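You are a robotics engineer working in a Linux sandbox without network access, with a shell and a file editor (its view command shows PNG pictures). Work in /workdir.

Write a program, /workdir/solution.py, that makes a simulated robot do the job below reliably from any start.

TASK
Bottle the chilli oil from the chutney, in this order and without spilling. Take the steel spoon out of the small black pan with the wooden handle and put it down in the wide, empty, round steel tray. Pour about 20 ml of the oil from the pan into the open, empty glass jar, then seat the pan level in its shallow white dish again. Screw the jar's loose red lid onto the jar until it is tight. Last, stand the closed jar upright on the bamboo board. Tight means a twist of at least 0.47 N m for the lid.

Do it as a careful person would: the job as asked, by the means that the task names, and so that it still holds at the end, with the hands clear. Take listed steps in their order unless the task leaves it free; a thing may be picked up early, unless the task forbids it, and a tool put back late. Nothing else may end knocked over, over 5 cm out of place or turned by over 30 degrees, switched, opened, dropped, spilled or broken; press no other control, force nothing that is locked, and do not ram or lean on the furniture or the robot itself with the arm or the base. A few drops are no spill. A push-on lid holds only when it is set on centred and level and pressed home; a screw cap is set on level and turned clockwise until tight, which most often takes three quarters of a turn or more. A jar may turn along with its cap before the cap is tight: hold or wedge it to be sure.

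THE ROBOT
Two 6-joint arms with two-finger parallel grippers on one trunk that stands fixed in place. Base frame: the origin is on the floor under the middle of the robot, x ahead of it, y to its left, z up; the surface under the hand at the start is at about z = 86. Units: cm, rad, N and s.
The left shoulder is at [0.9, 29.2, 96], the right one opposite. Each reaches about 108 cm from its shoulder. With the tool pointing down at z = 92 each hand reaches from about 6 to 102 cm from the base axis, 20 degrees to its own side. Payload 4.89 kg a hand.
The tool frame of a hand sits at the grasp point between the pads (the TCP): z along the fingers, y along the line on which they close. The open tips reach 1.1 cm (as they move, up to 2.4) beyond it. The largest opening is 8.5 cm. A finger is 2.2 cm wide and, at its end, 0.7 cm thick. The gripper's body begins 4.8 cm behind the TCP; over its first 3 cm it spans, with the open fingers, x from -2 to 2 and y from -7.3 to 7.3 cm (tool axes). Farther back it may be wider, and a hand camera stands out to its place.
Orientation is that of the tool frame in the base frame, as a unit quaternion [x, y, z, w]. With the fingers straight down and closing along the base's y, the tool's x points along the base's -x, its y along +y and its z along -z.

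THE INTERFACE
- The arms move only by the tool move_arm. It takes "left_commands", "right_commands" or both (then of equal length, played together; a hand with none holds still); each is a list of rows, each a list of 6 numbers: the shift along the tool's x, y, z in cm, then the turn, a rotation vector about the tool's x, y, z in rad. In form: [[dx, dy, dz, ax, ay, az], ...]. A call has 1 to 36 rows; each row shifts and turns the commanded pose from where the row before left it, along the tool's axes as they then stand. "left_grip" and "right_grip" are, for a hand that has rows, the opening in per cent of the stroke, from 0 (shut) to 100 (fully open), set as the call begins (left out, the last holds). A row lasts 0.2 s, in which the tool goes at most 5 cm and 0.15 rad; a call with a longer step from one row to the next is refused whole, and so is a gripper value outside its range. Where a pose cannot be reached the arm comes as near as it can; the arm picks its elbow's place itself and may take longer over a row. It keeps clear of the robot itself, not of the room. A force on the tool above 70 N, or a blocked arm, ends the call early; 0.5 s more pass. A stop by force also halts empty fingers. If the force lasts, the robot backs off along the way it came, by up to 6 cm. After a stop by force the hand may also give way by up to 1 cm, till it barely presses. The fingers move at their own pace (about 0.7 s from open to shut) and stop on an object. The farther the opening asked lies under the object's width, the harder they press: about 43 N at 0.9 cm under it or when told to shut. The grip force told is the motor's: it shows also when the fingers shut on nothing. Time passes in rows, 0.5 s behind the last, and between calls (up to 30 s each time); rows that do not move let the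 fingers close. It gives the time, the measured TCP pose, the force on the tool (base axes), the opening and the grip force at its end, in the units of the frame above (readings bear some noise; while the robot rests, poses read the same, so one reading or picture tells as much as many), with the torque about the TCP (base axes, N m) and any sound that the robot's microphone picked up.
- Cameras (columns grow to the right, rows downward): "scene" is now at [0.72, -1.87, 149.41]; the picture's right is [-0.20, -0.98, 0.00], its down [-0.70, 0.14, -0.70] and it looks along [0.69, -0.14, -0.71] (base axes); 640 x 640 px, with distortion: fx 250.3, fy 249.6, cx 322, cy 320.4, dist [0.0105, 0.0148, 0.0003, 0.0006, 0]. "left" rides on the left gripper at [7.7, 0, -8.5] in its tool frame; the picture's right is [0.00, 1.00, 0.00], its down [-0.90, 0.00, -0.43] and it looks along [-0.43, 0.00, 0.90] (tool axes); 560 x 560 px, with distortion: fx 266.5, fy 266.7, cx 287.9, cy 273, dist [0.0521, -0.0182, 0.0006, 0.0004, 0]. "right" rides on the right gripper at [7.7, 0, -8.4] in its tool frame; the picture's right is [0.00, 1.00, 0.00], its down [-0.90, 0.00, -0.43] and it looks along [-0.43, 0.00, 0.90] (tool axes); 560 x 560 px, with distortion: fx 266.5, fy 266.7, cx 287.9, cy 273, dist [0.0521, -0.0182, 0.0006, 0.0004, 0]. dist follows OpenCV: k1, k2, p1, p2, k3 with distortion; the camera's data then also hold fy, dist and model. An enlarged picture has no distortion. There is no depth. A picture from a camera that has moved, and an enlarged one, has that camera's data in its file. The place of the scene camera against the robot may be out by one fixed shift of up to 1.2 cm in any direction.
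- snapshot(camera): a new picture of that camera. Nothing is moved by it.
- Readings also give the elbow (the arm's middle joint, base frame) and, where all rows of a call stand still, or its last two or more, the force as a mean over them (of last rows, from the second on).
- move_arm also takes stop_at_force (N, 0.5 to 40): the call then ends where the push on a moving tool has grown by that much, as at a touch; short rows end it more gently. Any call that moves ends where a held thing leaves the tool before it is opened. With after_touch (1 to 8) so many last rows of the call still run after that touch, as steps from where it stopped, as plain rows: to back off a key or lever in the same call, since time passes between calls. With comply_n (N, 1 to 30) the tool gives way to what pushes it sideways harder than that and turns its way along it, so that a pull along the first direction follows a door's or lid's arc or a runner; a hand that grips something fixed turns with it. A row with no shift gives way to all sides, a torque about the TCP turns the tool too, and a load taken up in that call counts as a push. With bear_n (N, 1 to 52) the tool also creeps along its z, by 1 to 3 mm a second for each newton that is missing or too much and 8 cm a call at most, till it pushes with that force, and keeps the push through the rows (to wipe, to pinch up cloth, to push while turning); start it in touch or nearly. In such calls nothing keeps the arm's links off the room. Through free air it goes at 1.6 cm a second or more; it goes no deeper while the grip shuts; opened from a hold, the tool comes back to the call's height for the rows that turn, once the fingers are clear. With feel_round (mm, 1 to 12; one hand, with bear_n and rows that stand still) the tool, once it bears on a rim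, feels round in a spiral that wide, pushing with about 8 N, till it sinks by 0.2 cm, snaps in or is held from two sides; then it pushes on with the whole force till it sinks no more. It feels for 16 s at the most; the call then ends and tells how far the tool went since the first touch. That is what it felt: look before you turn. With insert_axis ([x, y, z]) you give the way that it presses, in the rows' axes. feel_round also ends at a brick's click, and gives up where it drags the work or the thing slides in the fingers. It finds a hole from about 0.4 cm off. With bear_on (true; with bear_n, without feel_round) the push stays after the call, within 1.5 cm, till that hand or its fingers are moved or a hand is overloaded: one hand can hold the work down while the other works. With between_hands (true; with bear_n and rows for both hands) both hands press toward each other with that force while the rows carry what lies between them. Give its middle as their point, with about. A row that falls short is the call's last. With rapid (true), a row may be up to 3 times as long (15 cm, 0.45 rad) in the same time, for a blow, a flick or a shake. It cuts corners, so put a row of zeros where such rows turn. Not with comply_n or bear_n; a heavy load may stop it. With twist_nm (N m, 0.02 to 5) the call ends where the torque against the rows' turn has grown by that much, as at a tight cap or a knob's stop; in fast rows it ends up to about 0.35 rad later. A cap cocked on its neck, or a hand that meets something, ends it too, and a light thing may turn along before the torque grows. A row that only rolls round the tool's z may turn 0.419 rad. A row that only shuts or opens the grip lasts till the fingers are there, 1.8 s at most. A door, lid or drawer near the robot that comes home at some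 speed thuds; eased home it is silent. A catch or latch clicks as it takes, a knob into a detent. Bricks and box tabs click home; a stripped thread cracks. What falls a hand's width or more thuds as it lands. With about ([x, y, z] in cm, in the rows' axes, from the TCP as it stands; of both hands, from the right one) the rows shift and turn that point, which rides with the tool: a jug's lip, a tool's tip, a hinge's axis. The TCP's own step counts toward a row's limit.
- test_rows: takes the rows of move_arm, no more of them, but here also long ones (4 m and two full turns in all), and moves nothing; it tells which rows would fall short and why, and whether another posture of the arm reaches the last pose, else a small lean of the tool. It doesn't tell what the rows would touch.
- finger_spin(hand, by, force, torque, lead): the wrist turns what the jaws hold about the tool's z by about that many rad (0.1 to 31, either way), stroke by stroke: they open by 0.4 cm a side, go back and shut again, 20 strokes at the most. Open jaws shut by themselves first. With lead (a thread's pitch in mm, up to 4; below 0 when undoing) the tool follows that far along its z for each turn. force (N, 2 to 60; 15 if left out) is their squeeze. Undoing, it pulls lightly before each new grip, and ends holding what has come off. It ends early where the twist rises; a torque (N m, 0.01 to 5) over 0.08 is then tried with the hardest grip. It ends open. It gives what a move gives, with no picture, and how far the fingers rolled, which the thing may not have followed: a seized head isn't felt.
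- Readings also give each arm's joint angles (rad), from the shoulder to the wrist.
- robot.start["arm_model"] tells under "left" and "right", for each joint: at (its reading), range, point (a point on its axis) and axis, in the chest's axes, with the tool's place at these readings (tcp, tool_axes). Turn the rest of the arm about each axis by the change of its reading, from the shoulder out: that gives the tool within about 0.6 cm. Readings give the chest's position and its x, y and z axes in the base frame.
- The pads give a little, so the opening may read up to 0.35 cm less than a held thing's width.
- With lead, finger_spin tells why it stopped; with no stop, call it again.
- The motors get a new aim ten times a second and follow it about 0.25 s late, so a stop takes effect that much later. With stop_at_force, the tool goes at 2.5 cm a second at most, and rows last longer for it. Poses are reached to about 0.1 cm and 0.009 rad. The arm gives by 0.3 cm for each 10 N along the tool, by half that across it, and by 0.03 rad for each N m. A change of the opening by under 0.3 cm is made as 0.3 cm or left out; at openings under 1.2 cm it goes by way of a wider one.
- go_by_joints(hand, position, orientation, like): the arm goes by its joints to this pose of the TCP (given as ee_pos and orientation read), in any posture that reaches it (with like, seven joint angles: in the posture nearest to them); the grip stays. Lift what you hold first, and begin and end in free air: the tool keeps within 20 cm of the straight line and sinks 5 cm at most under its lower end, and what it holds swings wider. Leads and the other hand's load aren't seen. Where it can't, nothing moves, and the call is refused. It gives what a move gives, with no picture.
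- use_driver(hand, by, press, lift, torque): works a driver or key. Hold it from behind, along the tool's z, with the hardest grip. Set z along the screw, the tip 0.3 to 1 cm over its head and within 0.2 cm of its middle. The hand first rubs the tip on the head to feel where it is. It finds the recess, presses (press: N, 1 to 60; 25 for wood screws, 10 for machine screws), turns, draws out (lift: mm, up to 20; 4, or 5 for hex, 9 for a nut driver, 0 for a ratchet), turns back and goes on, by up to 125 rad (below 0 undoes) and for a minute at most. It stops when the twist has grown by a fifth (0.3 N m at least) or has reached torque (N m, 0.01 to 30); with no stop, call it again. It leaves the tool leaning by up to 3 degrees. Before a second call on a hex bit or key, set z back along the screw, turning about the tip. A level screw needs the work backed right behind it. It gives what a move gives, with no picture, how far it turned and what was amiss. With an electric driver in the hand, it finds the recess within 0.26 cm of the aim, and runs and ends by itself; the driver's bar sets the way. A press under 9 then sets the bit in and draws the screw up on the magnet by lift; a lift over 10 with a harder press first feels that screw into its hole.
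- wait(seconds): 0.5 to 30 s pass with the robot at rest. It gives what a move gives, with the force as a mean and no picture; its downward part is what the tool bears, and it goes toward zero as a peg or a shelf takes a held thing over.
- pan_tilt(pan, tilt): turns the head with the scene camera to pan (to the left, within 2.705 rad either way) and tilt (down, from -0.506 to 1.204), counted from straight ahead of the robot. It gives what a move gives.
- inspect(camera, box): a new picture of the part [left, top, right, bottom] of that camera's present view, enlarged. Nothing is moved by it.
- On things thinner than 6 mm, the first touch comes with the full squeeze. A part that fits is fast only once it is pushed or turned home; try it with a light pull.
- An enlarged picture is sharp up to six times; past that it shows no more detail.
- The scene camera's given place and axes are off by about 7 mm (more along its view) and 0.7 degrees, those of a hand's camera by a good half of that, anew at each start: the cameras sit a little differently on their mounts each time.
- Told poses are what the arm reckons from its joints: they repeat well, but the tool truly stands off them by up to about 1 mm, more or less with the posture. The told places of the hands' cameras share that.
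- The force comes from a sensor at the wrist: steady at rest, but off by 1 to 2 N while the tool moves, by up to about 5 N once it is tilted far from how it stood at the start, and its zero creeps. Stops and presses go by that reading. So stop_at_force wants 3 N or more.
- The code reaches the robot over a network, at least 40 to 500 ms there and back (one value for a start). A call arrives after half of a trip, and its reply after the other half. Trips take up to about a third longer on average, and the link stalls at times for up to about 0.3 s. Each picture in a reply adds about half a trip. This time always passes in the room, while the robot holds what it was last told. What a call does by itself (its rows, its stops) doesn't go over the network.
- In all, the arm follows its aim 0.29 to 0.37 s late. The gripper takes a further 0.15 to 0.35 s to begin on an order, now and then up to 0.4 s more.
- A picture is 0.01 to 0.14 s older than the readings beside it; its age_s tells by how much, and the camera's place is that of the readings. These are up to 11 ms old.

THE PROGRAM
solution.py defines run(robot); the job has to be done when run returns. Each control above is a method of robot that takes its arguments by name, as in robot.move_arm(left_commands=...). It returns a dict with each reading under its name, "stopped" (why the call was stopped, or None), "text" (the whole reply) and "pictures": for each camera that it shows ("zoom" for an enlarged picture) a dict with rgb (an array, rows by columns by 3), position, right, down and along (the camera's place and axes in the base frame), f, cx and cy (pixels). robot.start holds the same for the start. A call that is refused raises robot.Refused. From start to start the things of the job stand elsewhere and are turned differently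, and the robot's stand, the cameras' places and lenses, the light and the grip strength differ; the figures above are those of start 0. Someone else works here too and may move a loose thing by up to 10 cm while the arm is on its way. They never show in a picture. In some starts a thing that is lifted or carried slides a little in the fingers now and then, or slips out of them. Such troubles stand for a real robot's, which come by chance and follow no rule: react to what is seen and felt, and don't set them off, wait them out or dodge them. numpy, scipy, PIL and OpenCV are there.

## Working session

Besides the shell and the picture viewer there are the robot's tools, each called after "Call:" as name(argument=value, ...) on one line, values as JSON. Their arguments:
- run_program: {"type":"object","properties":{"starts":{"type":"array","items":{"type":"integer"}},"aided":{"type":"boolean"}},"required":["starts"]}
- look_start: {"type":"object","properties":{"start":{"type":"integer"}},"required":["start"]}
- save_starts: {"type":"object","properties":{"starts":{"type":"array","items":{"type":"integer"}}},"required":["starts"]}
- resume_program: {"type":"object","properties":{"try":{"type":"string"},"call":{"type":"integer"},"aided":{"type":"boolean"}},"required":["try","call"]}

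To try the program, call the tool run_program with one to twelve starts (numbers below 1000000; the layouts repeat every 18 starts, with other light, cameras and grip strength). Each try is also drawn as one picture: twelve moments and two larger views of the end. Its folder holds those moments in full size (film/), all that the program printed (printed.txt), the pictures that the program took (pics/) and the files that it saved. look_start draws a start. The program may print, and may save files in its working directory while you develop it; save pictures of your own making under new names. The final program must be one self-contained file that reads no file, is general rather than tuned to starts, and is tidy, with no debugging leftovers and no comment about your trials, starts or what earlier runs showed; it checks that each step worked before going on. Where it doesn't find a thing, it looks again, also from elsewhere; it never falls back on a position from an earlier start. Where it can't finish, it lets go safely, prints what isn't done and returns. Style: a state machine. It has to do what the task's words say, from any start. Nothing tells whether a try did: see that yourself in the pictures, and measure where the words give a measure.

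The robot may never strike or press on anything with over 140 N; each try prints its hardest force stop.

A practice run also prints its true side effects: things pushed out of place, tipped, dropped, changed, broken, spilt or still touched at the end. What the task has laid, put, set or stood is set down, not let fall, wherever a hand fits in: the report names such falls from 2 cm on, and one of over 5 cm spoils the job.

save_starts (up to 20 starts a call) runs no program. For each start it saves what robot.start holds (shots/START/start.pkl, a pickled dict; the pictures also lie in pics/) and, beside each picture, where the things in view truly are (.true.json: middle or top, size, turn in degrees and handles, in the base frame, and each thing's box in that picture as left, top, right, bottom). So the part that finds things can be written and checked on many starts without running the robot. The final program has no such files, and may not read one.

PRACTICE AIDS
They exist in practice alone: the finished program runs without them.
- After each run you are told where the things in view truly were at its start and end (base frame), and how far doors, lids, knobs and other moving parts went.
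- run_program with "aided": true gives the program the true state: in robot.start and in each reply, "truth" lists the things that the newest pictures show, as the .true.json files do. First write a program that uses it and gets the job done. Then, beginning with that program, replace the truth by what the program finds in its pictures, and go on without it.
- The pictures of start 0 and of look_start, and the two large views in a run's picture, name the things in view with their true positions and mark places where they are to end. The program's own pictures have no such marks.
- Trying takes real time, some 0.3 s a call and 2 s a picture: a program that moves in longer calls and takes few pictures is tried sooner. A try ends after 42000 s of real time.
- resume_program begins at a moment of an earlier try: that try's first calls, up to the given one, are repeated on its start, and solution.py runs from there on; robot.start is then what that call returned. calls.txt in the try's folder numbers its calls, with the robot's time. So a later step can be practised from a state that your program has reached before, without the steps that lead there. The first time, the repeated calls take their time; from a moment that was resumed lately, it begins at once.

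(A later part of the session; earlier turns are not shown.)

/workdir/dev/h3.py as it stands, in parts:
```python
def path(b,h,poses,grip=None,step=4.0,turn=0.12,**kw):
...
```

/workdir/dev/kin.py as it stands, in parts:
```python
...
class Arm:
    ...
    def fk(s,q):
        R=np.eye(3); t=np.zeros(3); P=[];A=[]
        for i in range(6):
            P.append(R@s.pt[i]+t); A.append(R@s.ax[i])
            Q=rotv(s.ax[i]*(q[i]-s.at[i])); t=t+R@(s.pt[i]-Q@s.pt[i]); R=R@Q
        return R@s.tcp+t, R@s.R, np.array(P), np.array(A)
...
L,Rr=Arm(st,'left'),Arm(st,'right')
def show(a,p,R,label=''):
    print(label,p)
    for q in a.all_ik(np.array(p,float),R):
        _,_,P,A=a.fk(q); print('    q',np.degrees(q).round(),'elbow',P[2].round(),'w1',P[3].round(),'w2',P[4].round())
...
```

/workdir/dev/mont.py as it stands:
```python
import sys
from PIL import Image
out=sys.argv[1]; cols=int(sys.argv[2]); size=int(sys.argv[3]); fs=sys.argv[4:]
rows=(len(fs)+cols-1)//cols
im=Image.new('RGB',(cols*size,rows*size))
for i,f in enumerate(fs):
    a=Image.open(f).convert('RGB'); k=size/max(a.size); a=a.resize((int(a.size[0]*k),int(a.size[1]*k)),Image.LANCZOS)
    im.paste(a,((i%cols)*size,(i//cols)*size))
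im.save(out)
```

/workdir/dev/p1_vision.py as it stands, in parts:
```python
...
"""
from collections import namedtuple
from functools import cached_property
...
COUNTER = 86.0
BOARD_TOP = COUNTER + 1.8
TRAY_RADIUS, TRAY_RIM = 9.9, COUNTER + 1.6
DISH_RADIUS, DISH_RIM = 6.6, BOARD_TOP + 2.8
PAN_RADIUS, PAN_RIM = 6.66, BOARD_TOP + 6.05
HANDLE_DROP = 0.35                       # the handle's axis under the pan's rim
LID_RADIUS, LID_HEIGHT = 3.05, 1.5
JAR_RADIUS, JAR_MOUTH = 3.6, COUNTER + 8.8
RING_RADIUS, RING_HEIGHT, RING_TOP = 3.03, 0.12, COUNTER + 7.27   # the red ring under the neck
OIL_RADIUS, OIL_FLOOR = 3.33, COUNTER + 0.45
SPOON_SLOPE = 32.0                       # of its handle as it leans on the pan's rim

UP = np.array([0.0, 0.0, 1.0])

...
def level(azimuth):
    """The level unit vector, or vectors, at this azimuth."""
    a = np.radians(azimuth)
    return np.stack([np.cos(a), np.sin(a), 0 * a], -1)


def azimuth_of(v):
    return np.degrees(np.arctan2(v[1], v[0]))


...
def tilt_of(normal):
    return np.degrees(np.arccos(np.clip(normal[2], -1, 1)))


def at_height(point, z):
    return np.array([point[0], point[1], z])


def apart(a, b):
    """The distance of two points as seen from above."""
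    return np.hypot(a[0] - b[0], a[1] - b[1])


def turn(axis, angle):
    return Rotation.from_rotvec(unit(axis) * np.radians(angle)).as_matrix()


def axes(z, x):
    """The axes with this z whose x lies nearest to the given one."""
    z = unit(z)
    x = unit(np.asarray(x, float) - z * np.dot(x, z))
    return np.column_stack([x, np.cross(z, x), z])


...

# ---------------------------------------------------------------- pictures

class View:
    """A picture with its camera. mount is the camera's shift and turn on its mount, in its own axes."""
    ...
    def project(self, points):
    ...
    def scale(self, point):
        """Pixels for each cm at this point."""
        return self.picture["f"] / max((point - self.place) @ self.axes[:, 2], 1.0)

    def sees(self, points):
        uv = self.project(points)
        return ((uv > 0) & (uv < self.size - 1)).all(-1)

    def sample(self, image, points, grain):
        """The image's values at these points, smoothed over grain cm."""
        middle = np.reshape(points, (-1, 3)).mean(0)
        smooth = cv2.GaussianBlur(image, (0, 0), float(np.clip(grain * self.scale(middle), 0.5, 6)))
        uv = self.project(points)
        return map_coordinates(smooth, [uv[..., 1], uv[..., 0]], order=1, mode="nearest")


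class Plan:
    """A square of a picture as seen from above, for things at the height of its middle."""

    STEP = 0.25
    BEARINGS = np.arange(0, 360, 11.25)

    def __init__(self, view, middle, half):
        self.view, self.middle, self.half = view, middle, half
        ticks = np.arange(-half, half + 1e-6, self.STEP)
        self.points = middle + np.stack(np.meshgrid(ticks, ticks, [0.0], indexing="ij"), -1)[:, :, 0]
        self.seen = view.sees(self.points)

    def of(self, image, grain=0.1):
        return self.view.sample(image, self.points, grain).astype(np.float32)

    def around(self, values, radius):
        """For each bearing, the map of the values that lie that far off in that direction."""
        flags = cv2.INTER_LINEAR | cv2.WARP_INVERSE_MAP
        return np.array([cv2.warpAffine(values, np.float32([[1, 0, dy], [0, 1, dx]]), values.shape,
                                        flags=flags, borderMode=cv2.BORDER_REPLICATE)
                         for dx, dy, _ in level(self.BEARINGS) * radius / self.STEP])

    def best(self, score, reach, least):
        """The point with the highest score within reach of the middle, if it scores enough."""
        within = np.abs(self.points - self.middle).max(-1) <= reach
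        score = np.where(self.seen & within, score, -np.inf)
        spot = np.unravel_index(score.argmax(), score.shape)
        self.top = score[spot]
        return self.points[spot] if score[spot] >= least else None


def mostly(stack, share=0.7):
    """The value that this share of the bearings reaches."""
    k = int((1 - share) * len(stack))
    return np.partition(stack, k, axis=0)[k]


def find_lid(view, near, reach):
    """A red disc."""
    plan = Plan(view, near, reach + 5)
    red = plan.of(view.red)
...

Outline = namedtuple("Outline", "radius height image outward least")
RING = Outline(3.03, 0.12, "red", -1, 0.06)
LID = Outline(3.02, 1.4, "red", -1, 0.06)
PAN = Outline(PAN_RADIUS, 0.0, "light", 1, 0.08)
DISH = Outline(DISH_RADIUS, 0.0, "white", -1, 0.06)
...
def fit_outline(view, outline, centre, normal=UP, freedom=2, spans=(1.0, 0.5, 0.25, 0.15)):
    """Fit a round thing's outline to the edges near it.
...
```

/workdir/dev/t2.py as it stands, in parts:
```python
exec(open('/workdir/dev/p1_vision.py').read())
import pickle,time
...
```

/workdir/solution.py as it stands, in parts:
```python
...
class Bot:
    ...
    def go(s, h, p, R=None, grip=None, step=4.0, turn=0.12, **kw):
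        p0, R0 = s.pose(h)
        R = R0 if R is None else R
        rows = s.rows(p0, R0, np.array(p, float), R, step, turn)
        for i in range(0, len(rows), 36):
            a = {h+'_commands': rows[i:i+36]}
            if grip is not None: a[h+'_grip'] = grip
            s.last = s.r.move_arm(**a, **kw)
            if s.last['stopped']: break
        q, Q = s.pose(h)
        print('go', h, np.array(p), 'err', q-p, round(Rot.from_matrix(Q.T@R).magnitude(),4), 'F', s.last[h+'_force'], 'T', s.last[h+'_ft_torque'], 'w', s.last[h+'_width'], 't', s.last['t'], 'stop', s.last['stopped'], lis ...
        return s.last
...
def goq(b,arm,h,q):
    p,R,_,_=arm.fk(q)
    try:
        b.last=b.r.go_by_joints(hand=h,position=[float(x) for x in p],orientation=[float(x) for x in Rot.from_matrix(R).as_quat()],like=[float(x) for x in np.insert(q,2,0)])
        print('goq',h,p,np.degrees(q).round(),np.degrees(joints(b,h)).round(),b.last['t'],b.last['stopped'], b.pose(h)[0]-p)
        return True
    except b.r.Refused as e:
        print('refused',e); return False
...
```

View /tmp/m.png

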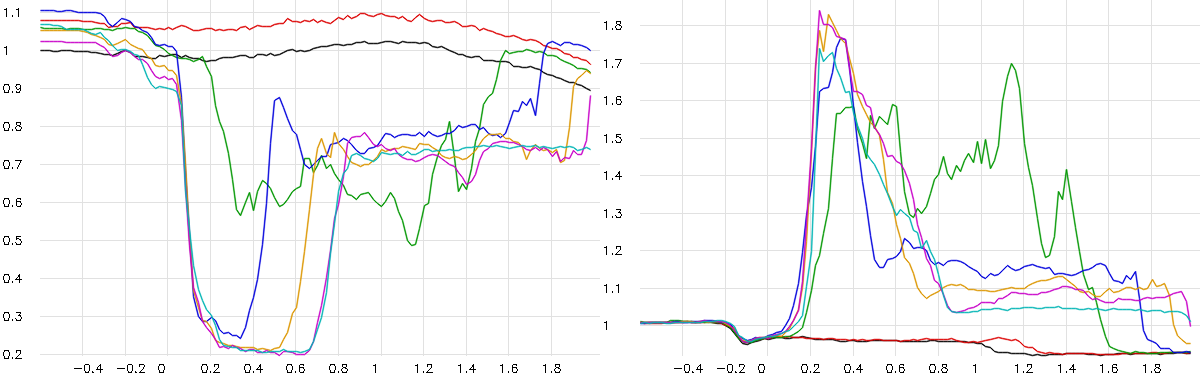

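```bash
cd /workdir/dev; python3 - <<'EOF'
s=open('p1_vision.py').read()
s=s.replace("PAN_RADIUS, PAN_RIM = 6.66, BOARD_TOP + 6.05\nHANDLE_DROP = 0.35                       # the handle's axis under the pan's rim\n",
"""PAN_RADIUS, PAN_RIM = 6.66, BOARD_TOP + 6.15
PAN_BELLY = np.array([[1.5, 0.3], [3.0, 1.2], [4.4, 2.4], [5.2, 3.8]])   # down and in from the rim
HANDLE_END, HANDLE_RADIUS, HANDLE_DROP = 21.4, 1.2, 0.45                 # from the rim's middle
""")
i=s.index('class Plan:')
head=s[:i]
plan='''class Plan:
    """A square of a picture as seen from above, for things at the height of its middle."""

    STEP = 0.25
    BEARINGS = np.arange(0, 360, 11.25)

    def __init__(self, view, middle, half):
        self.view, self.middle = view, middle
        ticks = np.arange(-half, half + 1e-6, self.STEP)
        self.points = middle + np.stack(np.meshgrid(ticks, ticks, [0.0], indexing="ij"), -1)[:, :, 0]
        self.seen = view.sees(self.points)

    def of(self, image, grain=0.1):
        return self.view.sample(image, self.points, grain).astype(np.float32)

    def usual(self, values):
        return np.median(values[self.seen]) if self.seen.any() else 0.0

    def around(self, values, radius):
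        """For each bearing, the map of the values that lie that far off in that direction."""
        flags = cv2.INTER_LINEAR | cv2.WARP_INVERSE_MAP
        return np.array([cv2.warpAffine(values, np.float32([[1, 0, dy], [0, 1, dx]]), values.shape,
                                        flags=flags, borderMode=cv2.BORDER_REPLICATE)
                         for dx, dy, _ in level(self.BEARINGS) * radius / self.STEP])

    def best(self, score, reach, least):
        """The point with the highest score within reach of the middle, if it scores enough."""
        within = np.abs(self.points - self.middle).max(-1) <= reach
        score = np.where(self.seen & within, score, -np.inf)
        spot = np.unravel_index(score.argmax(), score.shape)
        return self.points[spot] if score[spot] >= least else None


def mostly(stack, share=0.7):
    """The value that this share of the stack reaches."""
    k = int((1 - share) * len(stack))
    return np.partition(stack, k, axis=0)[k]


def find_lid(view, near, reach):
    """A red disc."""
    plan = Plan(view, near, reach + 5)
    red = plan.of(view.red)
    inside = np.minimum(plan.around(red, 2.5), plan.around(red, 1.0))
    edge = plan.around(red, 2.7) - plan.around(red, 3.4)
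    return plan.best(mostly(inside - plan.around(red, 4.8), 0.8) + 0.3 * edge.mean(0), reach, 0.4)


def find_jar(view, near, reach):
    """A thin red ring."""
    plan = Plan(view, near, reach + 4)
    red = plan.of(view.red)
    beside = np.maximum(plan.around(red, 2.0), plan.around(red, 3.75))
    return plan.best(mostly(plan.around(red, 2.87) - beside), reach, 0.05)


def find_pan(view, near, reach):
    """A black bowl with a reddish handle."""
    plan = Plan(view, near, reach + 20)
    light = plan.of(view.light)
    wall = plan.around(light, 6.1)
    dark = mostly(plan.usual(light) - wall) + 0.5 * (plan.around(light, 7.2) - wall).mean(0)
    red = cv2.dilate(plan.of(view.red, 0.3), np.ones((9, 9)))
    handle = (np.minimum(plan.around(red, 14.5), plan.around(red, 18.5)) - plan.usual(red)).max(0)
    return plan.best(dark - 8 * np.maximum(0.2 - handle, 0), reach, 0.3)


def find_tray(view, near, reach):
    """A wide round rim with no colour inside."""
    plan = Plan(view, near, reach + 11)
    light = plan.of(view.light)
    rings = np.array([plan.around(light, TRAY_RADIUS + d) for d in (-0.5, -0.25, 0.0, 0.25, 0.5)])
    rim = np.minimum(np.ptp(rings, axis=0), 0.4)
    yellow, red = plan.of(view.yellow), plan.of(view.red)
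    colour = np.abs(yellow - plan.usual(yellow)) + np.abs(red - plan.usual(red))
    return plan.best(mostly(rim) + rim.mean(0) - 4 * cv2.blur(colour, (45, 45)), reach, 0.1)


def find_dish(view, near, reach):
    """A white disc on the board."""
    plan = Plan(view, near, reach + 8)
    white = plan.of(view.white)
    edge = plan.around(white, DISH_RADIUS - 0.4) - plan.around(white, DISH_RADIUS + 0.4)
    return plan.best(mostly(edge, 0.5) + edge.mean(0), reach, 0.1)


def find_stand(view, near, gap):
    """A bare spot well inside the bamboo board; gap tells how far a point is from the pan."""
    plan = Plan(view, near, 32)
    bamboo = plan.seen & (plan.of(view.yellow, 0.4) > 0.12) & (plan.of(view.red, 0.4) < 0.3)
    inside = cv2.distanceTransform(np.pad(bamboo, 1).astype(np.uint8), cv2.DIST_L2, 5)[1:-1, 1:-1] * plan.STEP
    room = np.minimum(inside, gap(plan.points) - 3)
    from_left_arm = np.linalg.norm(plan.points - LEFT_BASE, axis=-1)
    return plan.best(np.minimum(room, 7.5) - 0.1 * np.maximum(from_left_arm - 65, 0), 32, 4.0)


def find_spoke(view, centre, profile, azimuths, offsets=np.zeros(1)):
    """A rod that runs outward from the centre: its azimuth, its offset to the left and its contrast.

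    The profile's rows give the rod's distance from the centre, its rise and its half width.
    """
    reach, rise, half = np.array([np.interp(np.linspace(profile[0][0], profile[-1][0], 16),
                                            [row[0] for row in profile], column)
                                  for column in np.transpose(profile)])[..., None]
    outward, across = level(azimuths)[:, None, None], level(azimuths + 90)[:, None, None]
    line = centre + outward * reach + UP * rise + across * offsets[:, None, None]
    probes = line + across * np.array([-half - 0.4, -half + 0.2, half - 0.2, half + 0.4])[:, None, None]
    colour = np.log(np.stack([view.sample(view.rgb[..., c], probes, 0.1) for c in range(3)]) + 25)
    edges = np.linalg.norm(colour[:, [1, 2]] - colour[:, [0, 3]], axis=0).min(0) * view.sees(line)
    score = gaussian_filter1d(mostly(np.moveaxis(edges, -1, 0)) + edges.mean(-1), 1.0, axis=0)
    a, o = np.unravel_index(score.argmax(), score.shape)
    return azimuths[a], offsets[o], score[a, o]


def oil_in_jar(view, jar):
    """Millilitres of oil, from the dark band on the jar's near wall; a puddle counts as PUDDLE."""
    step = 0.02
    bearings = azimuth_of(view.place - jar) + np.arange(-45, 46, 3)
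    heights = np.arange(-0.6, 1.7, step)
    wall = at_height(jar, OIL_FLOOR) + OIL_RADIUS * level(bearings)[:, None] + UP * heights[:, None]
    shade = np.median(view.sample(view.rgb[..., 1], wall, 0.01), axis=0)
    shade /= np.median(shade[:15])
    dark = shade < 0.47
    if shade.min() > 0.4 or not dark[heights < 0.4].any():
        return PUDDLE if np.sort(shade)[10] < 0.75 else 0.0
    bottom = dark.argmax()
    top = bottom + np.r_[dark[bottom:], False].argmin()
    return max((top - bottom) * step * np.pi * OIL_RADIUS ** 2, PUDDLE)


'''
rest=s[s.index('Outline = namedtuple'):]
head=head.replace("UP = np.array([0.0, 0.0, 1.0])","""OIL_WANTED, PUDDLE = 20.0, 4.0           # ml
TWIST_NEEDED, TWIST_USED = 0.47, 0.62    # N m

UP = np.array([0.0, 0.0, 1.0])
LEFT_BASE, RIGHT_BASE = np.array([6.0, 42.0, 96.0]), np.array([6.0, -42.0, 96.0])""")
rest+='''

def solve_mount(sightings):
    """A hand camera's shift and turn on its mount, from where it saw the jar's ring from several sides.

    Each sighting is a view and the ring's middle as found in it. Also gives the worst misfit.
    """
    guess = np.mean([centre for _, centre in sightings], axis=0)

    def misfits(x):
        ring = at_height(guess + np.r_[x[7:], 0], RING_TOP)
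        seen = [(view, (centre - view.place) @ view.axes * (1 + x[6])) for view, centre in sightings]
        return np.concatenate([view.place + view.axes @ (x[:3] + ray + np.cross(x[3:6], ray)) - ring
                               for view, ray in seen])

    likely = np.array([0.3, 0.3, 0.3, 0.006, 0.006, 0.006, 0.004])
    x = least_squares(lambda x: np.r_[misfits(x) / 0.04, x[:7] / likely], np.zeros(9)).x
    return x[:6], np.abs(misfits(x)).max()
'''
open('p1_vision.py','w').write(head+plan+rest)
EOF
cat > p2_motion.py <<'EOF'


# ---------------------------------------------------------------- the hands

Pose = namedtuple("Pose", "place axes")
Pace = namedtuple("Pace", "shift turn")          # cm and rad for each row
BRISK, STEADY, GENTLE, CREEP = Pace(4.0, 0.13), Pace(2.0, 0.06), Pace(0.8, 0.03), Pace(0.2, 0.02)

STROKE = 8.5                                     # the jaws' largest opening
LENS = np.array([7.7, 0.0, -8.45])               # the hand camera in the tool's axes
CLEAR = COUNTER + 16.0                           # a TCP this high passes over the things of the job


class Trouble(Exception):
    """A step did not go as it should."""


class Lost(Trouble):
    """A thing is not where it was last seen."""

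    def __init__(self, name):
        super().__init__(f"the {name} is not in sight")
        self.name = name


def aim(heading, dip=90.0):
    """Tool axes with the fingers this far below the heading, and the camera above or ahead of them."""
    cos, sin = np.cos(np.radians(dip)), np.sin(np.radians(dip))
    return axes(level(heading) * cos - UP * sin, level(heading) * sin + UP * cos)


def shifted(pose, by):
    return Pose(pose.place + by, pose.axes)


def raised(pose, by):
    return shifted(pose, UP * by)


def at_least(pose, z):
    return raised(pose, max(z - pose.place[2], 0))


def turn_between(a, b):
    """The rotation vector from one pose's axes to another's, in the first one's axes."""
    return Rotation.from_matrix(a.axes.T @ b.axes).as_rotvec()


class Hand:
    """One arm with its gripper and camera. Both hands share the newest readings."""

    def __init__(self, robot, side, readings, rest):
        self.robot, self.side, self.readings, self.rest = robot, side, readings, rest
        self.mount = np.zeros(6)

    def call(self, control, **arguments):
        """Use one of the robot's controls; gives why it stopped early, or None."""
        self.readings.update(getattr(self.robot, control)(**arguments))
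        return self.readings["stopped"]

    def read(self, name):
        return np.array(self.readings[f"{self.side}_{name}"])

    @property
    def pose(self):
        return Pose(self.read("ee_pos"), Rotation.from_quat(self.read("orientation")).as_matrix())

    def holds(self, least, most):
        """Whether the jaws press on something of such a width."""
        return least < self.read("width") < most and self.read("grasp_force") > 8

    def rows(self, poses, pace):
        rows, start = [], self.pose
        for end in poses:
            shift, swing = end.place - start.place, turn_between(start, end)
            count = int(max(np.linalg.norm(shift) / pace.shift, np.linalg.norm(swing) / pace.turn)) + 1
            for i in range(count):
                now = start.axes @ Rotation.from_rotvec(swing * i / count).as_matrix()
                rows.append((np.r_[shift @ now, swing] / count).tolist())
            start = end
        return rows

    def play(self, rows, opening=None, **options):
        """Run rows, with the opening in cm; gives why they stopped early, or None."""
        if opening is not None:
            options[f"{self.side}_grip"] = float(np.clip(100 * opening / STROKE, 0, 100))
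        for first in range(0, len(rows), 36):
            stopped = self.call("move_arm", **{f"{self.side}_commands": rows[first:first + 36]}, **options)
            if stopped:
                return stopped
        return None

    def go(self, *poses, pace=BRISK, **options):
        """Go through these poses in straight lines and make sure of the last."""
        stopped = self.play(self.rows(poses, pace), **options)
        if stopped:
            raise Trouble(f"the {self.side} hand stopped: {stopped}")
        if (np.linalg.norm(self.pose.place - poses[-1].place) > 0.8
                or np.linalg.norm(turn_between(self.pose, poses[-1])) > 0.06):
            raise Trouble(f"the {self.side} hand fell short")

    def way_to(self, pose):
        """The way up, over the things and down."""
        if np.linalg.norm(pose.place - self.pose.place) < 2.5:
            return [pose]
        return [at_least(self.pose, CLEAR), at_least(pose, CLEAR), pose]

    def travel(self, pose, **options):
        self.go(*self.way_to(pose), **options)

    def can_go(self, *poses):
        rows = self.rows(poses, Pace(100.0, 1.0))
        answer = self.robot.test_rows(**{f"{self.side}_commands": rows})
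        print("TEST", {k: v for k, v in answer.items()})
        return "short" not in answer["text"]

    def lower(self, depth, force):
        """Sink till the hand feels this force; gives whether it did."""
        return bool(self.play(self.rows([raised(self.pose, -depth)], CREEP), stop_at_force=force))

    def open(self, opening=STROKE):
        self.play([[0.0] * 6], opening)

    def shut(self):
        self.play([[0.0] * 6], 0.0)

    def withdraw(self):
        self.travel(self.rest, pace=STEADY if self.holds(0.5, STROKE) else BRISK)

    def look(self):
        return View(self.robot.snapshot(camera=self.side)["pictures"][self.side], self.mount)

    def magnify(self, view, point, half):
        """An enlarged picture of what lies round this point in the present view."""
        half = min(half * view.scale(point), view.size / 2 - 1)
        middle = np.clip(view.project(point), half, view.size - 1 - half)
        box = [int(side) for side in (*(middle - half), *(middle + half))]
        return View(self.robot.inspect(camera=self.side, box=box)["pictures"]["zoom"], self.mount)
EOF
cat > p3_job.py <<'EOF'


# ---------------------------------------------------------------- the job

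Kind = namedtuple("Kind", "find outline height")
KINDS = {"jar": Kind(find_jar, RING, RING_TOP),
         "lid": Kind(find_lid, LID, COUNTER + LID_HEIGHT),
         "pan": Kind(find_pan, PAN, PAN_RIM),
         "dish": Kind(find_dish, DISH, DISH_RIM),
         "tray": Kind(find_tray, None, TRAY_RIM)}

HANDLE_PROFILE = [(13.0, -HANDLE_DROP, 1.2), (19.5, -HANDLE_DROP, 1.15)]
SPOON_PROFILE = [(3.5, -2.0, 0.35), (6.5, 0.1, 0.45), (9.2, 1.85, 0.7), (11.3, 2.9, 0.7)]
SPOON_GRIP, SPOON_RISE = 9.2, 1.85       # from the middle of the pan's rim
HANDLE_GRIP, HANDLE_DIP = 12.7, 39.0     # held so, the handle's tail bears on the palm
LID_UNDER_TCP = 0.45
STROKE_HALF = 37.0                       # of the wrist while it screws, clear of the other hand

# The right arm works from above on the spoon, then turns its wrist over to work from the front.
FROM_ABOVE = Pose(np.array([45.0, -32.0, 118.0]), aim(200))
FROM_FRONT = Pose(np.array([55.0, -32.0, 112.0]), aim(20, HANDLE_DIP))
FRONT_JOINTS = np.radians([-8, 6, 0, 85, -50, -70, -20])

STEPS = ["the spoon is in the tray", "the oil is in the jar", "the pan is back in its dish",
         "the lid is tight", "the jar is on the board"]


class Job:
    """The state machine. Each state is a method that gives the name of the next."""

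    def __init__(self, robot):
        self.robot = robot
        readings = dict(robot.start)
        self.left = Hand(robot, "left", readings, Pose(np.array([36.0, 40.0, 118.0]), aim(120)))
        self.right = Hand(robot, "right", readings, FROM_ABOVE)
        self.places = {}          # the middle of each thing's top, as last seen
        self.done = set()
        self.handle = None        # the azimuth in which the pan's handle points
        self.spoon = None         # the same for the spoon
        self.pan_in_hand = None   # the pan's pose in the right tool's axes
        self.seat = None          # the pan's pose in its dish
        self.heading = None       # of the right hand at the jar
        self.stand = None         # the jar's place on the board
        self.tilt = 24.0          # the most that the pan has been tilted
        self.oil = 0.0

    def run(self):
        state, visits = "survey", Counter()
        while state != "end":
            visits[state] += 1
            if visits[state] > 5:
                self.give_up()
                break
            print(f"{self.left.readings['t']:5.0f} s  {state}")
            try:
                state = getattr(self, state)()
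            except (Trouble, self.robot.Refused) as trouble:
                print(f"         trouble: {trouble}")
                self.recover(trouble)
        missing = [step for step in STEPS if step not in self.done]
        print("Not done: " + "; ".join(missing) if missing else "The job is done.")

    def recover(self, trouble):
        if isinstance(trouble, Lost):
            self.search(trouble.name)

    def give_up(self):
        pass

    # ------------------------------------------------------------ finding things

    def search(self, *names):
        """Find things anywhere on the counter with the head's camera, the hands out of its way."""
        for hand in self.left, self.right:
            hand.withdraw()
        for pan in 0.0, 0.5, -0.5:
            self.robot.pan_tilt(pan=pan, tilt=0.8)
            view = View(self.robot.snapshot(camera="scene")["pictures"]["scene"])
            found = {name: KINDS[name].find(view, np.array([55, 0, KINDS[name].height]), 52) for name in names}
            self.places.update({name: place for name, place in found.items() if place is not None})
            names = [name for name in names if found[name] is None]
            if not names:
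                return
        raise Trouble(f"found no {' and no '.join(names)}")

    def spot(self, view, name):
        """Find a thing near its last place; gives how far from there it is."""
        kind, last = KINDS[name], self.places[name]
        place = kind.find(view, last, 14)
        if place is None:
            raise Lost(name)
        if kind.outline:
            place, _, share = fit_outline(view, kind.outline, place)
            print("SPOT", name, place, share)
            if share < 0.3:
                raise Lost(name)
        self.places[name] = place
        return apart(place, last)

    def close_in(self, hand, name, hover, **options):
        """Go to hover(place) till a look from there shows the thing at that place; gives the view."""
        for _ in range(4):
            hand.travel(hover(self.places[name]), **options)
            view = hand.look()
            if self.spot(view, name) < 1.5:
                return view
        raise Trouble(f"the {name} does not stay put")

    def gap_to_pan(self, points):
        """How far these points are from the seated pan and its handle, seen from above."""
        off = (points - self.places["pan"]) * [1, 1, 0]
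        along = np.clip(off @ level(self.handle), 0, HANDLE_END)
        return np.minimum(np.linalg.norm(off, axis=-1) - PAN_RADIUS,
                          np.linalg.norm(off - along[..., None] * level(self.handle), axis=-1) - HANDLE_RADIUS)

    def survey(self):
        self.search("pan", "jar", "lid", "tray")
        print(self.places)
        return "calibrate_left"

    def calibrate(self, hand, middle):
        """Learn how the camera sits on its mount by circling the jar."""
        self.close_in(hand, "jar", lambda jar: Pose(jar + UP * 20, aim(middle)))
        sightings = []
        for azimuth, height in (middle, 20), (middle - 90, 9), (middle, 9), (middle + 90, 9):
            hand.go(Pose(self.places["jar"] + UP * height, aim(azimuth)))
            view = hand.look()
            self.spot(view, "jar")
            close = hand.magnify(view, self.places["jar"], 5.0)
            fit = fit_outline(close, RING, self.places["jar"], freedom=3)
            print("CAL", fit)
            sightings.append((View(close.picture), fit.centre))
        hand.go(Pose(self.places["jar"] + UP * 15, aim(middle)))
        mount, misfit = solve_mount(sightings)
        print("MOUNT", mount[:3], np.degrees(mount[3:]), misfit)
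        if misfit > 0.25:
            raise Trouble("the jar moved while it was looked at")
        hand.mount = mount

    def calibrate_left(self):
        self.calibrate(self.left, 120)
        self.left.withdraw()
        return "calibrate_right"

    def calibrate_right(self):
        self.calibrate(self.right, 205)
        return "take_spoon"

    # ------------------------------------------------------------ the spoon

    def measure_pan(self, view):
        """Update the seated pan's rim and the way its handle points."""
        self.places["pan"] = fit_outline(view, PAN, self.places["pan"], freedom=3, spans=(0.5, 0.25, 0.15)).centre
        self.handle, _, contrast = find_spoke(view, self.places["pan"], HANDLE_PROFILE, np.arange(0, 360, 0.25))
        print("PAN", self.places["pan"], self.handle, contrast)
        if contrast < 0.2:
            raise Trouble("the pan's handle is not in sight")

    def spoon_grip(self, view):
        """The pose in which the jaws take the leaning spoon by the edges of its handle."""
        pan = self.places["pan"]
        azimuths = self.handle + np.arange(25, 335, 1.0)
        self.spoon, offset, contrast = find_spoke(view, pan, SPOON_PROFILE, azimuths, np.arange(-2, 2.1, 0.2))
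        print("SPOON", self.spoon, offset, contrast)
        if contrast < 0.3:
            raise Trouble("the spoon is not in sight")
        point = pan + level(self.spoon) * SPOON_GRIP + level(self.spoon + 90) * offset + UP * SPOON_RISE
        lean = 8.0 * np.sign(level(self.spoon + 90) @ (point - RIGHT_BASE))
        tool = turn(level(self.spoon), lean) @ aim(self.spoon + 180, 72)
        return Pose(point - tool[:, 2] * 1.5, tool)

    def take_spoon(self):
        hand = self.right
        view = self.close_in(hand, "pan", lambda pan: Pose(pan + [-10, -4, 15], aim(200, 100)), opening=3.8)
        self.measure_pan(view)
        grip = self.spoon_grip(view)
        hand.travel(shifted(grip, -6 * grip.axes[:, 2]))
        view = hand.look()
        if self.spot(view, "pan") > 1.0:
            return "take_spoon"
        grip = self.spoon_grip(view)
        hand.go(shifted(grip, -4.5 * grip.axes[:, 2]), pace=STEADY)
        hand.go(grip, pace=GENTLE, stop_at_force=6)
        hand.shut()
        hand.go(shifted(grip, UP * 8 + level(self.spoon)), pace=GENTLE)
        if not hand.holds(0.6, 2.0):
            raise Trouble("the spoon is not in the hand")
        return "lay_spoon"

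    def lay_spoon(self):
        hand = self.right
        tool = aim(self.spoon + 180, 72 + SPOON_SLOPE - 5)

        def over(height):
            return lambda tray: Pose(tray + level(self.spoon) * 3.8 + UP * height, tool)

        self.close_in(hand, "tray", over(13), pace=STEADY)
        hand.go(over(4)(self.places["tray"]), pace=STEADY)
        if self.spot(hand.look(), "tray") > 1.0:
            return "lay_spoon"
        if not hand.lower(4.5, 4):
            raise Trouble("the spoon did not meet the tray")
        print("LAID", hand.pose.place)
        hand.open(3.0)
        hand.go(raised(hand.pose, 13))
        hand.look()
        self.done.add(STEPS[0])
        return "turn_wrist"

    def turn_wrist(self):
        hand = self.right
        hand.withdraw()
        stopped = hand.call("go_by_joints", hand="right", position=FROM_FRONT.place.tolist(),
                            orientation=Rotation.from_matrix(FROM_FRONT.axes).as_quat().tolist(),
                            like=FRONT_JOINTS.tolist())
        if stopped:
            raise Trouble(f"the right hand stopped: {stopped}")
        hand.rest = FROM_FRONT
        return "take_pan"

    # ------------------------------------------------------------ the pan

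    def handle_grip(self, pan):
        tool = aim(self.handle + 180, HANDLE_DIP)
        return Pose(pan + level(self.handle) * HANDLE_GRIP - UP * HANDLE_DROP + tool[:, 2] * 1.0, tool)

    @property
    def pan(self):
        """The held pan's pose: the middle of its rim, x away from the handle, z out of the bowl."""
        tool = self.right.pose
        return Pose(tool.place + tool.axes @ self.pan_in_hand.place, tool.axes @ self.pan_in_hand.axes)

    def tool_for(self, pan):
        tool = pan.axes @ self.pan_in_hand.axes.T
        return Pose(pan.place - tool @ self.pan_in_hand.place, tool)

    def note_pan(self, centre, normal):
        tool = self.right.pose
        self.pan_in_hand = Pose((centre - tool.place) @ tool.axes, tool.axes.T @ axes(normal, tool.axes[:, 2]))

    def watch_pan(self):
        """Measure how the pan lies in the hand; gives the view."""
        view, pan = self.right.look(), self.pan
        fit = fit_outline(view, PAN, pan.place, pan.axes[:, 2], 5, (2.0, 1.0, 0.5, 0.25, 0.15))
        if fit.share < 0.6 or not self.right.holds(1.8, 3.0):
            raise Trouble("the pan is not firm in the hand")
        self.note_pan(fit.centre, fit.normal)
        print("HELD", fit.centre, round(tilt_of(fit.normal), 1), self.pan_in_hand.place, fit.share)
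        return view

    def carry_pan(self, *poses, pace=STEADY, **options):
        self.right.go(*[self.tool_for(pose) for pose in poses], pace=pace, **options)

    def take_pan(self):
        hand = self.right
        view = self.close_in(hand, "pan", lambda pan: raised(self.handle_grip(pan), 7), opening=4.7)
        self.measure_pan(view)
        grip = self.handle_grip(self.places["pan"])
        self.seat = Pose(self.places["pan"], axes(UP, -level(self.handle)))
        self.places["dish"] = at_height(self.seat.place, DISH_RIM)
        hand.go(raised(grip, 5), pace=STEADY)
        hand.go(grip, pace=GENTLE, stop_at_force=8)
        hand.shut()
        self.note_pan(self.seat.place, UP)
        self.watch_pan()
        for height in 1.5, 3.5, 8.0:
            self.carry_pan(raised(self.seat, height), pace=GENTLE)
            self.watch_pan()
        return "watch_jar"

    def side_view(self, jar, azimuth):
        """The left hand's pose with its camera low beside the jar."""
        tool = aim(azimuth, 130)
        return Pose(at_height(jar, COUNTER + 6.5) + level(azimuth) * 21 - tool @ LENS, tool)

    def watch_jar(self):
        hand = self.left
        self.close_in(hand, "jar", lambda jar: Pose(jar + level(90) * 6 + UP * 13, aim(90, 105)))
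        jar = self.places["jar"]
        for azimuth in 80, 60, 100, 40, 120:
            pose = self.side_view(jar, azimuth)
            if apart(jar + level(azimuth) * 6, self.places["lid"]) > 6 and hand.can_go(*hand.way_to(pose)):
                hand.go(at_least(pose, CLEAR), raised(pose, 4))
                hand.go(pose, pace=GENTLE, stop_at_force=6)
                self.heading = azimuth_of(jar - RIGHT_BASE) + 5
                return "pour"
        raise Trouble("there is no view of the jar from the side")

    def tipped(self, tilt):
        """The pan's pose at this tilt, its lip a little past the jar's middle and its belly just clear."""
        pan = turn(level(self.heading), -tilt) @ axes(UP, level(self.heading))
        belly = (PAN_BELLY @ [np.cos(np.radians(tilt)), -np.sin(np.radians(tilt))]).max()
        height = JAR_MOUTH + max(belly, 0.3) + 0.5 + 0.04 * max(35 - tilt, 0)
        lip = at_height(self.places["jar"], height) + level(self.heading + 90) * 0.7
        return Pose(lip - pan[:, 1] * (PAN_RADIUS + 0.1), pan)

    def tip_to(self, tilt, pace):
        now = tilt_of(self.pan.axes[:, 2])
        tilts = np.linspace(now, tilt, int(abs(tilt - now) / 6) + 2)[1:]
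        self.carry_pan(*[self.tipped(t) for t in tilts], pace=pace)

    def jar_stays(self):
        """Whether the right camera still shows the jar under the pan."""
        fit = fit_outline(self.watch_pan(), RING, self.places["jar"], spans=(0.6, 0.3, 0.15))
        print("RING", fit.centre, fit.share)
        if fit.share < 0.35 or apart(fit.centre, self.places["jar"]) > 0.8:
            return False
        self.places["jar"] = fit.centre
        return True

    def gauge_oil(self, side):
        jar = self.places["jar"]
        self.oil = oil_in_jar(self.left.magnify(side, at_height(jar, OIL_FLOOR + 1), 4.5), jar)
        print("OIL", self.left.readings["t"], round(tilt_of(self.pan.axes[:, 2]), 1), round(self.oil, 1))

    def pour(self):
        side = self.left.look()
        self.carry_pan(at_least(self.pan, self.tipped(0).place[2]), self.tipped(0))
        if not self.jar_stays():
            return "watch_jar"
        self.tip_to(self.tilt, STEADY)
        while self.oil < OIL_WANTED - 1.5 and self.tilt < 85:
            if not self.jar_stays():
                self.tip_to(0, STEADY)
                return "watch_jar"
            self.tilt += np.clip((OIL_WANTED - self.oil) / 4.5, 0.8, 3.0 if self.oil else 3.5)
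            self.tip_to(self.tilt, GENTLE)
            for _ in range(4):
                before = self.oil
                self.left.call("wait", seconds=1.5)
                self.gauge_oil(side)
                if self.oil < before + 0.8 or self.oil >= OIL_WANTED - 1.5:
                    break
        self.tip_to(self.tilt - 15, STEADY)
        self.left.call("wait", seconds=4)
        self.gauge_oil(side)
        self.tip_to(0, STEADY)
        self.gauge_oil(side)
        self.done.add(STEPS[1])
        return "seat_pan"

    def seat_pan(self):
        self.left.travel(Pose(self.places["dish"] + level(130) * 17 + UP * 13, aim(130, 125)))
        view = self.left.look()
        self.spot(view, "dish")
        self.carry_pan(raised(self.seat, 8))
        self.watch_pan()
        self.left.look()
        self.carry_pan(raised(self.seat, 1.5), pace=GENTLE)
        self.watch_pan()
        self.left.look()
        self.carry_pan(raised(self.seat, -0.1), pace=CREEP, stop_at_force=9)
        self.right.open(4.7)
        self.right.go(raised(self.right.pose, 7), pace=STEADY)
        fit = fit_outline(self.right.look(), PAN, self.seat.place, freedom=5)
        print("SEATED", fit.centre - self.seat.place, tilt_of(fit.normal), fit.share)
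        self.done.add(STEPS[2])
        return "choose_stand"

    # ------------------------------------------------------------ the lid

    def choose_stand(self):
        self.left.travel(Pose(self.places["pan"] + [-10, 16, 20], aim(140)))
        self.stand = find_stand(self.left.look(), at_height(self.places["pan"], BOARD_TOP), self.gap_to_pan)
        print("STAND", self.stand)
        if self.stand is None:
            raise Trouble("no free spot on the board is in sight")
        self.left.withdraw()
        return "hold_jar"

    def jar_grip(self, jar):
        return Pose(at_height(jar, COUNTER + 4.35) - level(self.heading) * 0.4, aim(self.heading, 19))

    def hold_jar(self):
        hand = self.right
        self.heading = azimuth_of(self.places["jar"] - RIGHT_BASE)
        self.close_in(hand, "jar", lambda jar: shifted(self.jar_grip(jar), UP * 12 - level(self.heading) * 4), opening=STROKE)
        grip = self.jar_grip(self.places["jar"])
        hand.go(shifted(grip, UP * 7 - level(self.heading) * 3), pace=STEADY)
        if self.spot(hand.look(), "jar") > 1.0:
            return "hold_jar"
        grip = self.jar_grip(self.places["jar"])
        hand.go(shifted(grip, UP * 6 - level(self.heading) * 2), grip, pace=GENTLE, stop_at_force=5)
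        hand.shut()
        if not hand.holds(6.6, 7.4):
            raise Trouble("the jar is not in the hand")
        self.spot(hand.look(), "jar")
        return "take_lid"

    def take_lid(self):
        hand, tool = self.left, aim(self.heading + STROKE_HALF)
        self.close_in(hand, "jar", lambda jar: Pose(jar + UP * 12, tool), opening=STROKE)
        self.close_in(hand, "lid", lambda lid: Pose(lid + UP * 13, tool))
        hand.go(Pose(self.places["lid"] + UP * 3.5, tool))
        if self.spot(hand.look(), "lid") > 1.0:
            return "take_lid"
        grip = Pose(self.places["lid"] + UP * LID_UNDER_TCP, tool)
        hand.go(grip, pace=GENTLE, stop_at_force=6)
        hand.shut()
        hand.go(raised(grip, 2.5), pace=GENTLE)
        if not hand.holds(5.7, 6.4):
            raise Trouble("the lid is not in the hand")
        return "set_lid"

    def watch_lid(self):
        tool = self.left.pose
        fit = fit_outline(self.left.look(), LID, tool.place - UP * LID_UNDER_TCP, freedom=5)
        print("LID", fit.centre - tool.place, fit.normal, fit.share)
        return fit

    def set_lid(self):
        hand, tool = self.left, self.left.pose.axes
        self.watch_lid()
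        mouth = at_height(self.places["jar"], JAR_MOUTH + LID_HEIGHT)
        hand.go(at_least(hand.pose, mouth[2] + 4), Pose(mouth + UP * 4, tool), pace=STEADY)
        fit = self.watch_lid()
        hand.go(shifted(hand.pose, mouth + UP * 0.8 - fit.centre), pace=GENTLE)
        fit = self.watch_lid()
        print("RIGHT SEES", fit_outline(self.right.look(), LID, fit.centre, freedom=5), mouth)
        under = hand.pose.place[2] - fit.centre[2]
        hand.go(shifted(hand.pose, mouth + UP * 0.6 - fit.centre), pace=GENTLE)
        touched = hand.lower(2.5, 5)
        print("SET", touched, hand.pose.place - UP * under - mouth, hand.read("force"))
        return "screw_lid"

    def screw_lid(self):
        hand, turned = self.left, 0.0
        while turned < 900:
            start = hand.pose
            stopped = hand.play([[0, 0, 0, 0, 0, 0.1]] * 13, bear_n=6, twist_nm=TWIST_USED)
            turned += np.degrees(turn_between(start, hand.pose)[2])
            print("TURN", round(turned), hand.pose.place, hand.read("force"), hand.read("ft_torque"), self.right.read("ft_torque"), stopped)
            if stopped:
                break
            hand.open(7.3)
            hand.go(Pose(at_height(self.places["jar"], start.place[2] - 0.07), aim(self.heading + STROKE_HALF)))
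            hand.shut()
        self.watch_lid()
        self.done.add(STEPS[3])
        return "carry_jar"

    def carry_jar(self):
        hand = self.left
        self.right.open()
        self.right.go(shifted(self.right.pose, UP * 2 - level(self.heading) * 8), pace=STEADY)
        self.right.withdraw()
        start = hand.pose
        lift = BOARD_TOP + 1.2 - COUNTER
        hand.go(raised(start, lift), pace=GENTLE)
        jar = self.places["jar"]
        vias = (jar + self.stand) / 2 + np.arange(0, 25, 2.0)[:, None, None] * level(np.arange(0, 360, 30))
        shares = np.linspace(0, 1, 20)[:, None]
        for via in vias.reshape(-1, 3):
            way = np.r_[jar + shares * (via - jar), via + shares * (self.stand - via)]
            if self.gap_to_pan(way).min() > min(JAR_RADIUS + 3, self.gap_to_pan(jar) - 0.1):
                break
        hand.go(*[Pose(at_height(point, start.place[2] + lift), start.axes) for point in (via, self.stand)], pace=STEADY)
        touched = hand.lower(2.5, 4)
        print("STOOD", touched, hand.pose.place - start.place)
        hand.open()
        hand.go(raised(hand.pose, 10))
        print("FINAL", fit_outline(hand.look(), LID, at_height(self.stand, BOARD_TOP + 9.15), freedom=3))
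        hand.withdraw()
        self.done.add(STEPS[4])
        return "end"


def run(robot):
    np.set_printoptions(precision=2, suppress=True, linewidth=200)
    Job(robot).run()
EOF
sed -i 's/from collections import namedtuple/from collections import Counter, namedtuple/' p1_vision.py
cat > build.sh <<'EOF'
cd /workdir/dev; cat p1_vision.py p2_motion.py p3_job.py "$@" > ../solution.py; python3 -m py_compile ../solution.py; rm -rf ../__pycache__
EOF
sh build.sh
cat > t3.py <<'EOF'
exec(open('/workdir/solution.py').read())
import kin,pickle
np.set_printoptions(precision=2,suppress=True,linewidth=170)
kin.show(kin.Rr,FROM_FRONT.place,FROM_FRONT.axes,'front'); kin.show(kin.Rr,FROM_ABOVE.place,FROM_ABOVE.axes,'above')
def load(f): return list(pickle.load(open('/workdir/runs/'+f+'.pkl','rb'))['pictures'].values())[0]
CAL=np.r_[0.279,-0.226,0.168,np.radians([0.037,-0.049,-0.477])]
for f in ['002_start0/s1','002_start0/s2','003_start0/s0','003_start0/s1','003_start0/s2','003_start0/s3','003_start0/s4','004_start0/sp0','007_start0/p4']:
    v=View(load(f),CAL); p=find_pan(v,np.array([80,3,PAN_RIM]),14)
    if p is None: print(f,None); continue
    r=fit_outline(v,PAN,p); r=fit_outline(v,PAN,r.centre,freedom=3)
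    print(f,p,r.centre,r.share,find_spoke(v,r.centre,HANDLE_PROFILE,np.arange(0,360,.25)),find_spoke(v,r.centre,SPOON_PROFILE,208+np.arange(25,335,1.),np.arange(-2,2.1,.2)))
for n in 'lbeg l42 l45 l48 l51 l54 l57 lend'.split(): print(n,oil_in_jar(View(load('007_start0/'+n)),np.array([56.8,-6.7,93])))
EOF
python3 t3.py
```

```text
front [ 55. -32. 112.]
    q [-19. -20. 134. 157.  61. 153.] elbow [ -8. -37. 136.] w1 [ 26. -48. 120.] w2 [ 31. -36. 120.]
    q [-148.  -89.  101.  -39.   81.    7.] elbow [ 43. -20.  96.] w1 [ 36. -24. 135.] w2 [ 43. -35. 135.]
    q [-19.  -4. 101. -40. -61. -27.] elbow [  3. -40. 138.] w1 [ 40. -53. 134.] w2 [ 44. -41. 134.]
above [ 45. -32. 118.]
    q [ -5. -15.  97.  83.  90. -25.] elbow [ -5. -40. 137.] w1 [ 34. -44. 142.] w2 [ 35. -31. 142.]
    q [-146.  -80.   71.   -9.   90. -166.] elbow [ 41. -19. 103.] w1 [ 46. -16. 142.] w2 [ 53. -26. 142.]
    q [ -5.  12.  71. 263. -90. 155.] elbow [ 15. -42. 138.] w1 [ 54. -46. 142.] w2 [ 55. -33. 142.]
    q [-146.  -77.   97.  200.  -90.   14.] elbow [ 41. -20. 105.] w1 [ 30. -27. 142.] w2 [ 37. -38. 142.]
002_start0/s1 [82.5   0.   93.95] [82.47  0.   94.14] 0.8166666666666667 (np.float64(207.25), np.float64(0.0), np.float32(1.2616323)) (np.float64(277.0), np.float64(-0.40000000000000036), np.float32(2.0779705))
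002_start0/s2 [82.5   0.   93.95] [82.44  0.06 94.04] 0.9666666666666667 (np.float64(207.5), np.float64(0.0), np.float32(1.0024296)) (np.float64(278.0), np.float64(-0.40000000000000036), np.float32(1.0386469))
003_start0/s0 [82.75  0.   93.95] [82.41 -0.03 94.15] 0.9666666666666667 (np.float64(207.0), np.float64(0.0), np.float32(1.1209774)) (np.float64(276.0), np.float64(-0.2000000000000004), np.float32(2.117078))
003_start0/s1 [82.25  0.   93.95] [82.42  0.01 93.96] 0.9583333333333334 (np.float64(207.0), np.float64(0.0), np.float32(0.9061816)) (np.float64(279.0), np.float64(-0.40000000000000036), np.float32(0.9293478))
003_start0/s2 [82.5   0.25 93.95] [82.56  0.09 93.88] 0.8166666666666667 (np.float64(207.25), np.float64(0.0), np.float32(0.769295)) (np.float64(236.0), np.float64(-1.2000000000000002), np.float32(0.6549036))
003_start0/s3 [82.25  0.   93.95] [82.48 -0.08 94.02] 0.95 (np.float64(208.0), np.float64(0.0), np.float32(1.4310911)) (np.float64(277.0), np.float64(-0.2000000000000004), np.float32(1.3791056))
003_start0/s4 [82.25  0.25 93.95] [82.38  0.14 94.12] 0.975 (np.float64(207.25), np.float64(0.0), np.float32(0.3781759)) (np.float64(279.0), np.float64(-0.6000000000000003), np.float32(1.587437))
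004_start0/sp0 [82.75  0.25 93.95] [82.59 -0.08 94.09] 0.975 (np.float64(207.0), np.float64(0.0), np.float32(1.0528235)) (np.float64(277.0), np.float64(-0.40000000000000036), np.float32(2.4416184))
007_start0/p4 [83.    0.25 93.95] [82.38  0.11 94.08] 1.0 (np.float64(178.75), np.float64(0.0), np.float32(0.5461855)) (np.float64(233.0), np.float64(-2.0), np.float32(0.3658782))
lbeg 0.0
l42 0.0
l45 0.0
l48 4.0
l51 13.237986575028906
l54 19.508611794779444
l57 23.68902860794647
lend 23.68902860794647
```

```bash
cd /workdir/runs; python3 ../dev/mont.py /tmp/m.png 4 400 007_start0/p4.png 007_start0/r45.png 004_start0/sp3.png 004_start0/sp6.png
```

```text
(no output)
```

View /tmp/m.png

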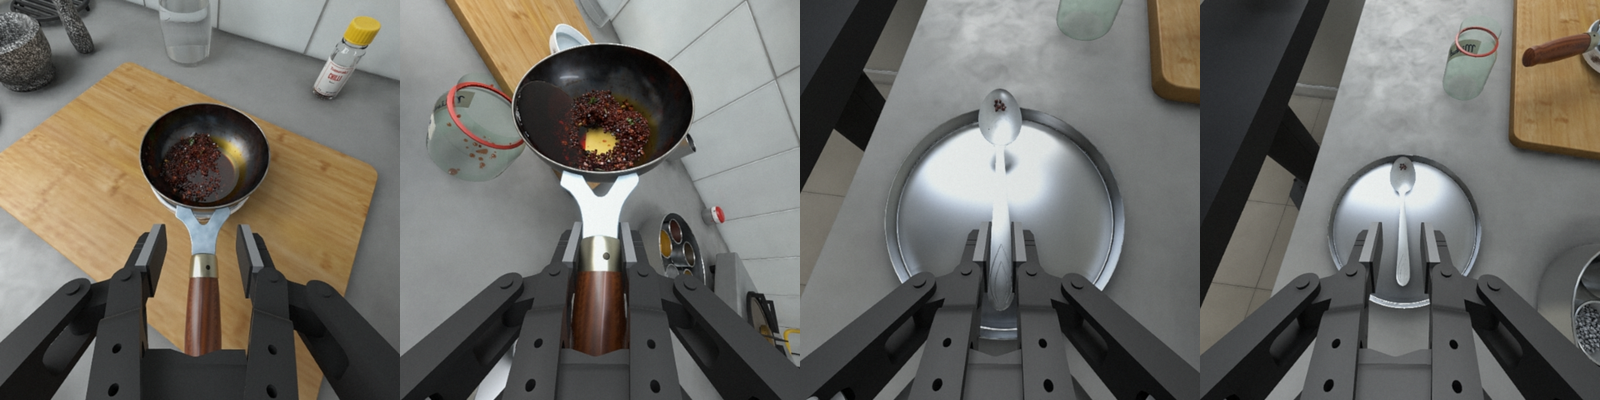

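```bash
cd /workdir/dev; python3 - <<'EOF'
s=open('p1_vision.py').read()
s=s.replace('''def oil_in_jar(view, jar):''','''def find_handle(view, pan):
    """The azimuth of the pan's wooden handle, or None."""
    azimuths = np.arange(0, 360, 2.0)
    wood = pan + level(azimuths) * np.linspace(13.2, 16, 5)[:, None, None] - UP * HANDLE_DROP
    red = (view.sample(view.red, wood, 0.4) * view.sees(wood)).min(0)
    profile = [(reach, -HANDLE_DROP, HANDLE_RADIUS) for reach in (11.0, 16.0)]
    azimuth, _, contrast = find_spoke(view, pan, profile, azimuths[red.argmax()] + np.arange(-8, 8, 0.25))
    print("HANDLE", azimuth, red.max(), contrast)
    return azimuth if red.max() > 0.15 and contrast > 0.2 else None


def oil_in_jar(view, jar):''')
open('p1_vision.py','w').write(s)
s=open('p3_job.py').read()
s=s.replace("HANDLE_PROFILE = [(13.0, -HANDLE_DROP, 1.2), (19.5, -HANDLE_DROP, 1.15)]\n","")
s=s.replace('''        self.handle, _, contrast = find_spoke(view, self.places["pan"], HANDLE_PROFILE, np.arange(0, 360, 0.25))
        print("PAN", self.places["pan"], self.handle, contrast)
        if contrast < 0.2:
            raise Trouble("the pan's handle is not in sight")
''','''        handle = find_handle(view, self.places["pan"])
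        print("PAN", self.places["pan"])
        if handle is None:
            raise Trouble("the pan's handle is not in sight")
        self.handle = handle
''')
s=s.replace("level(self.spoon) * 3.8","level(self.spoon) * 4.7").replace("[-8, 6, 0, 85, -50, -70, -20]","[-19, -4, 0, 101, -40, -61, -27]")
open('p3_job.py','w').write(s)
EOF
sh build.sh; python3 - <<'EOF'
import sys; sys.path.insert(0,'/workdir/dev')
import kin,numpy as np
for a,b in [([-5,-15,97,83,90,-25],[-19,-4,101,-40,-61,-27]),([5,-8,90,82,90,5],[2,6,80,-56,-74,-20])]:
    a,b=np.radians(a),np.radians(b)
    print(np.array([kin.Rr.fk(a+(b-a)*t)[0] for t in np.linspace(0,1,7)]).round())
EOF
```

```text
[[ 45. -32. 118.]
 [ 39. -22. 117.]
 [ 38. -15. 122.]
 [ 43. -12. 127.]
 [ 52. -15. 127.]
 [ 57. -23. 120.]
 [ 55. -32. 111.]]
[[ 48. -25. 119.]
 [ 39. -15. 120.]
 [ 37.  -7. 126.]
 [ 42.  -2. 132.]
 [ 51.  -3. 132.]
 [ 57. -10. 124.]
 [ 55. -20. 117.]]
```

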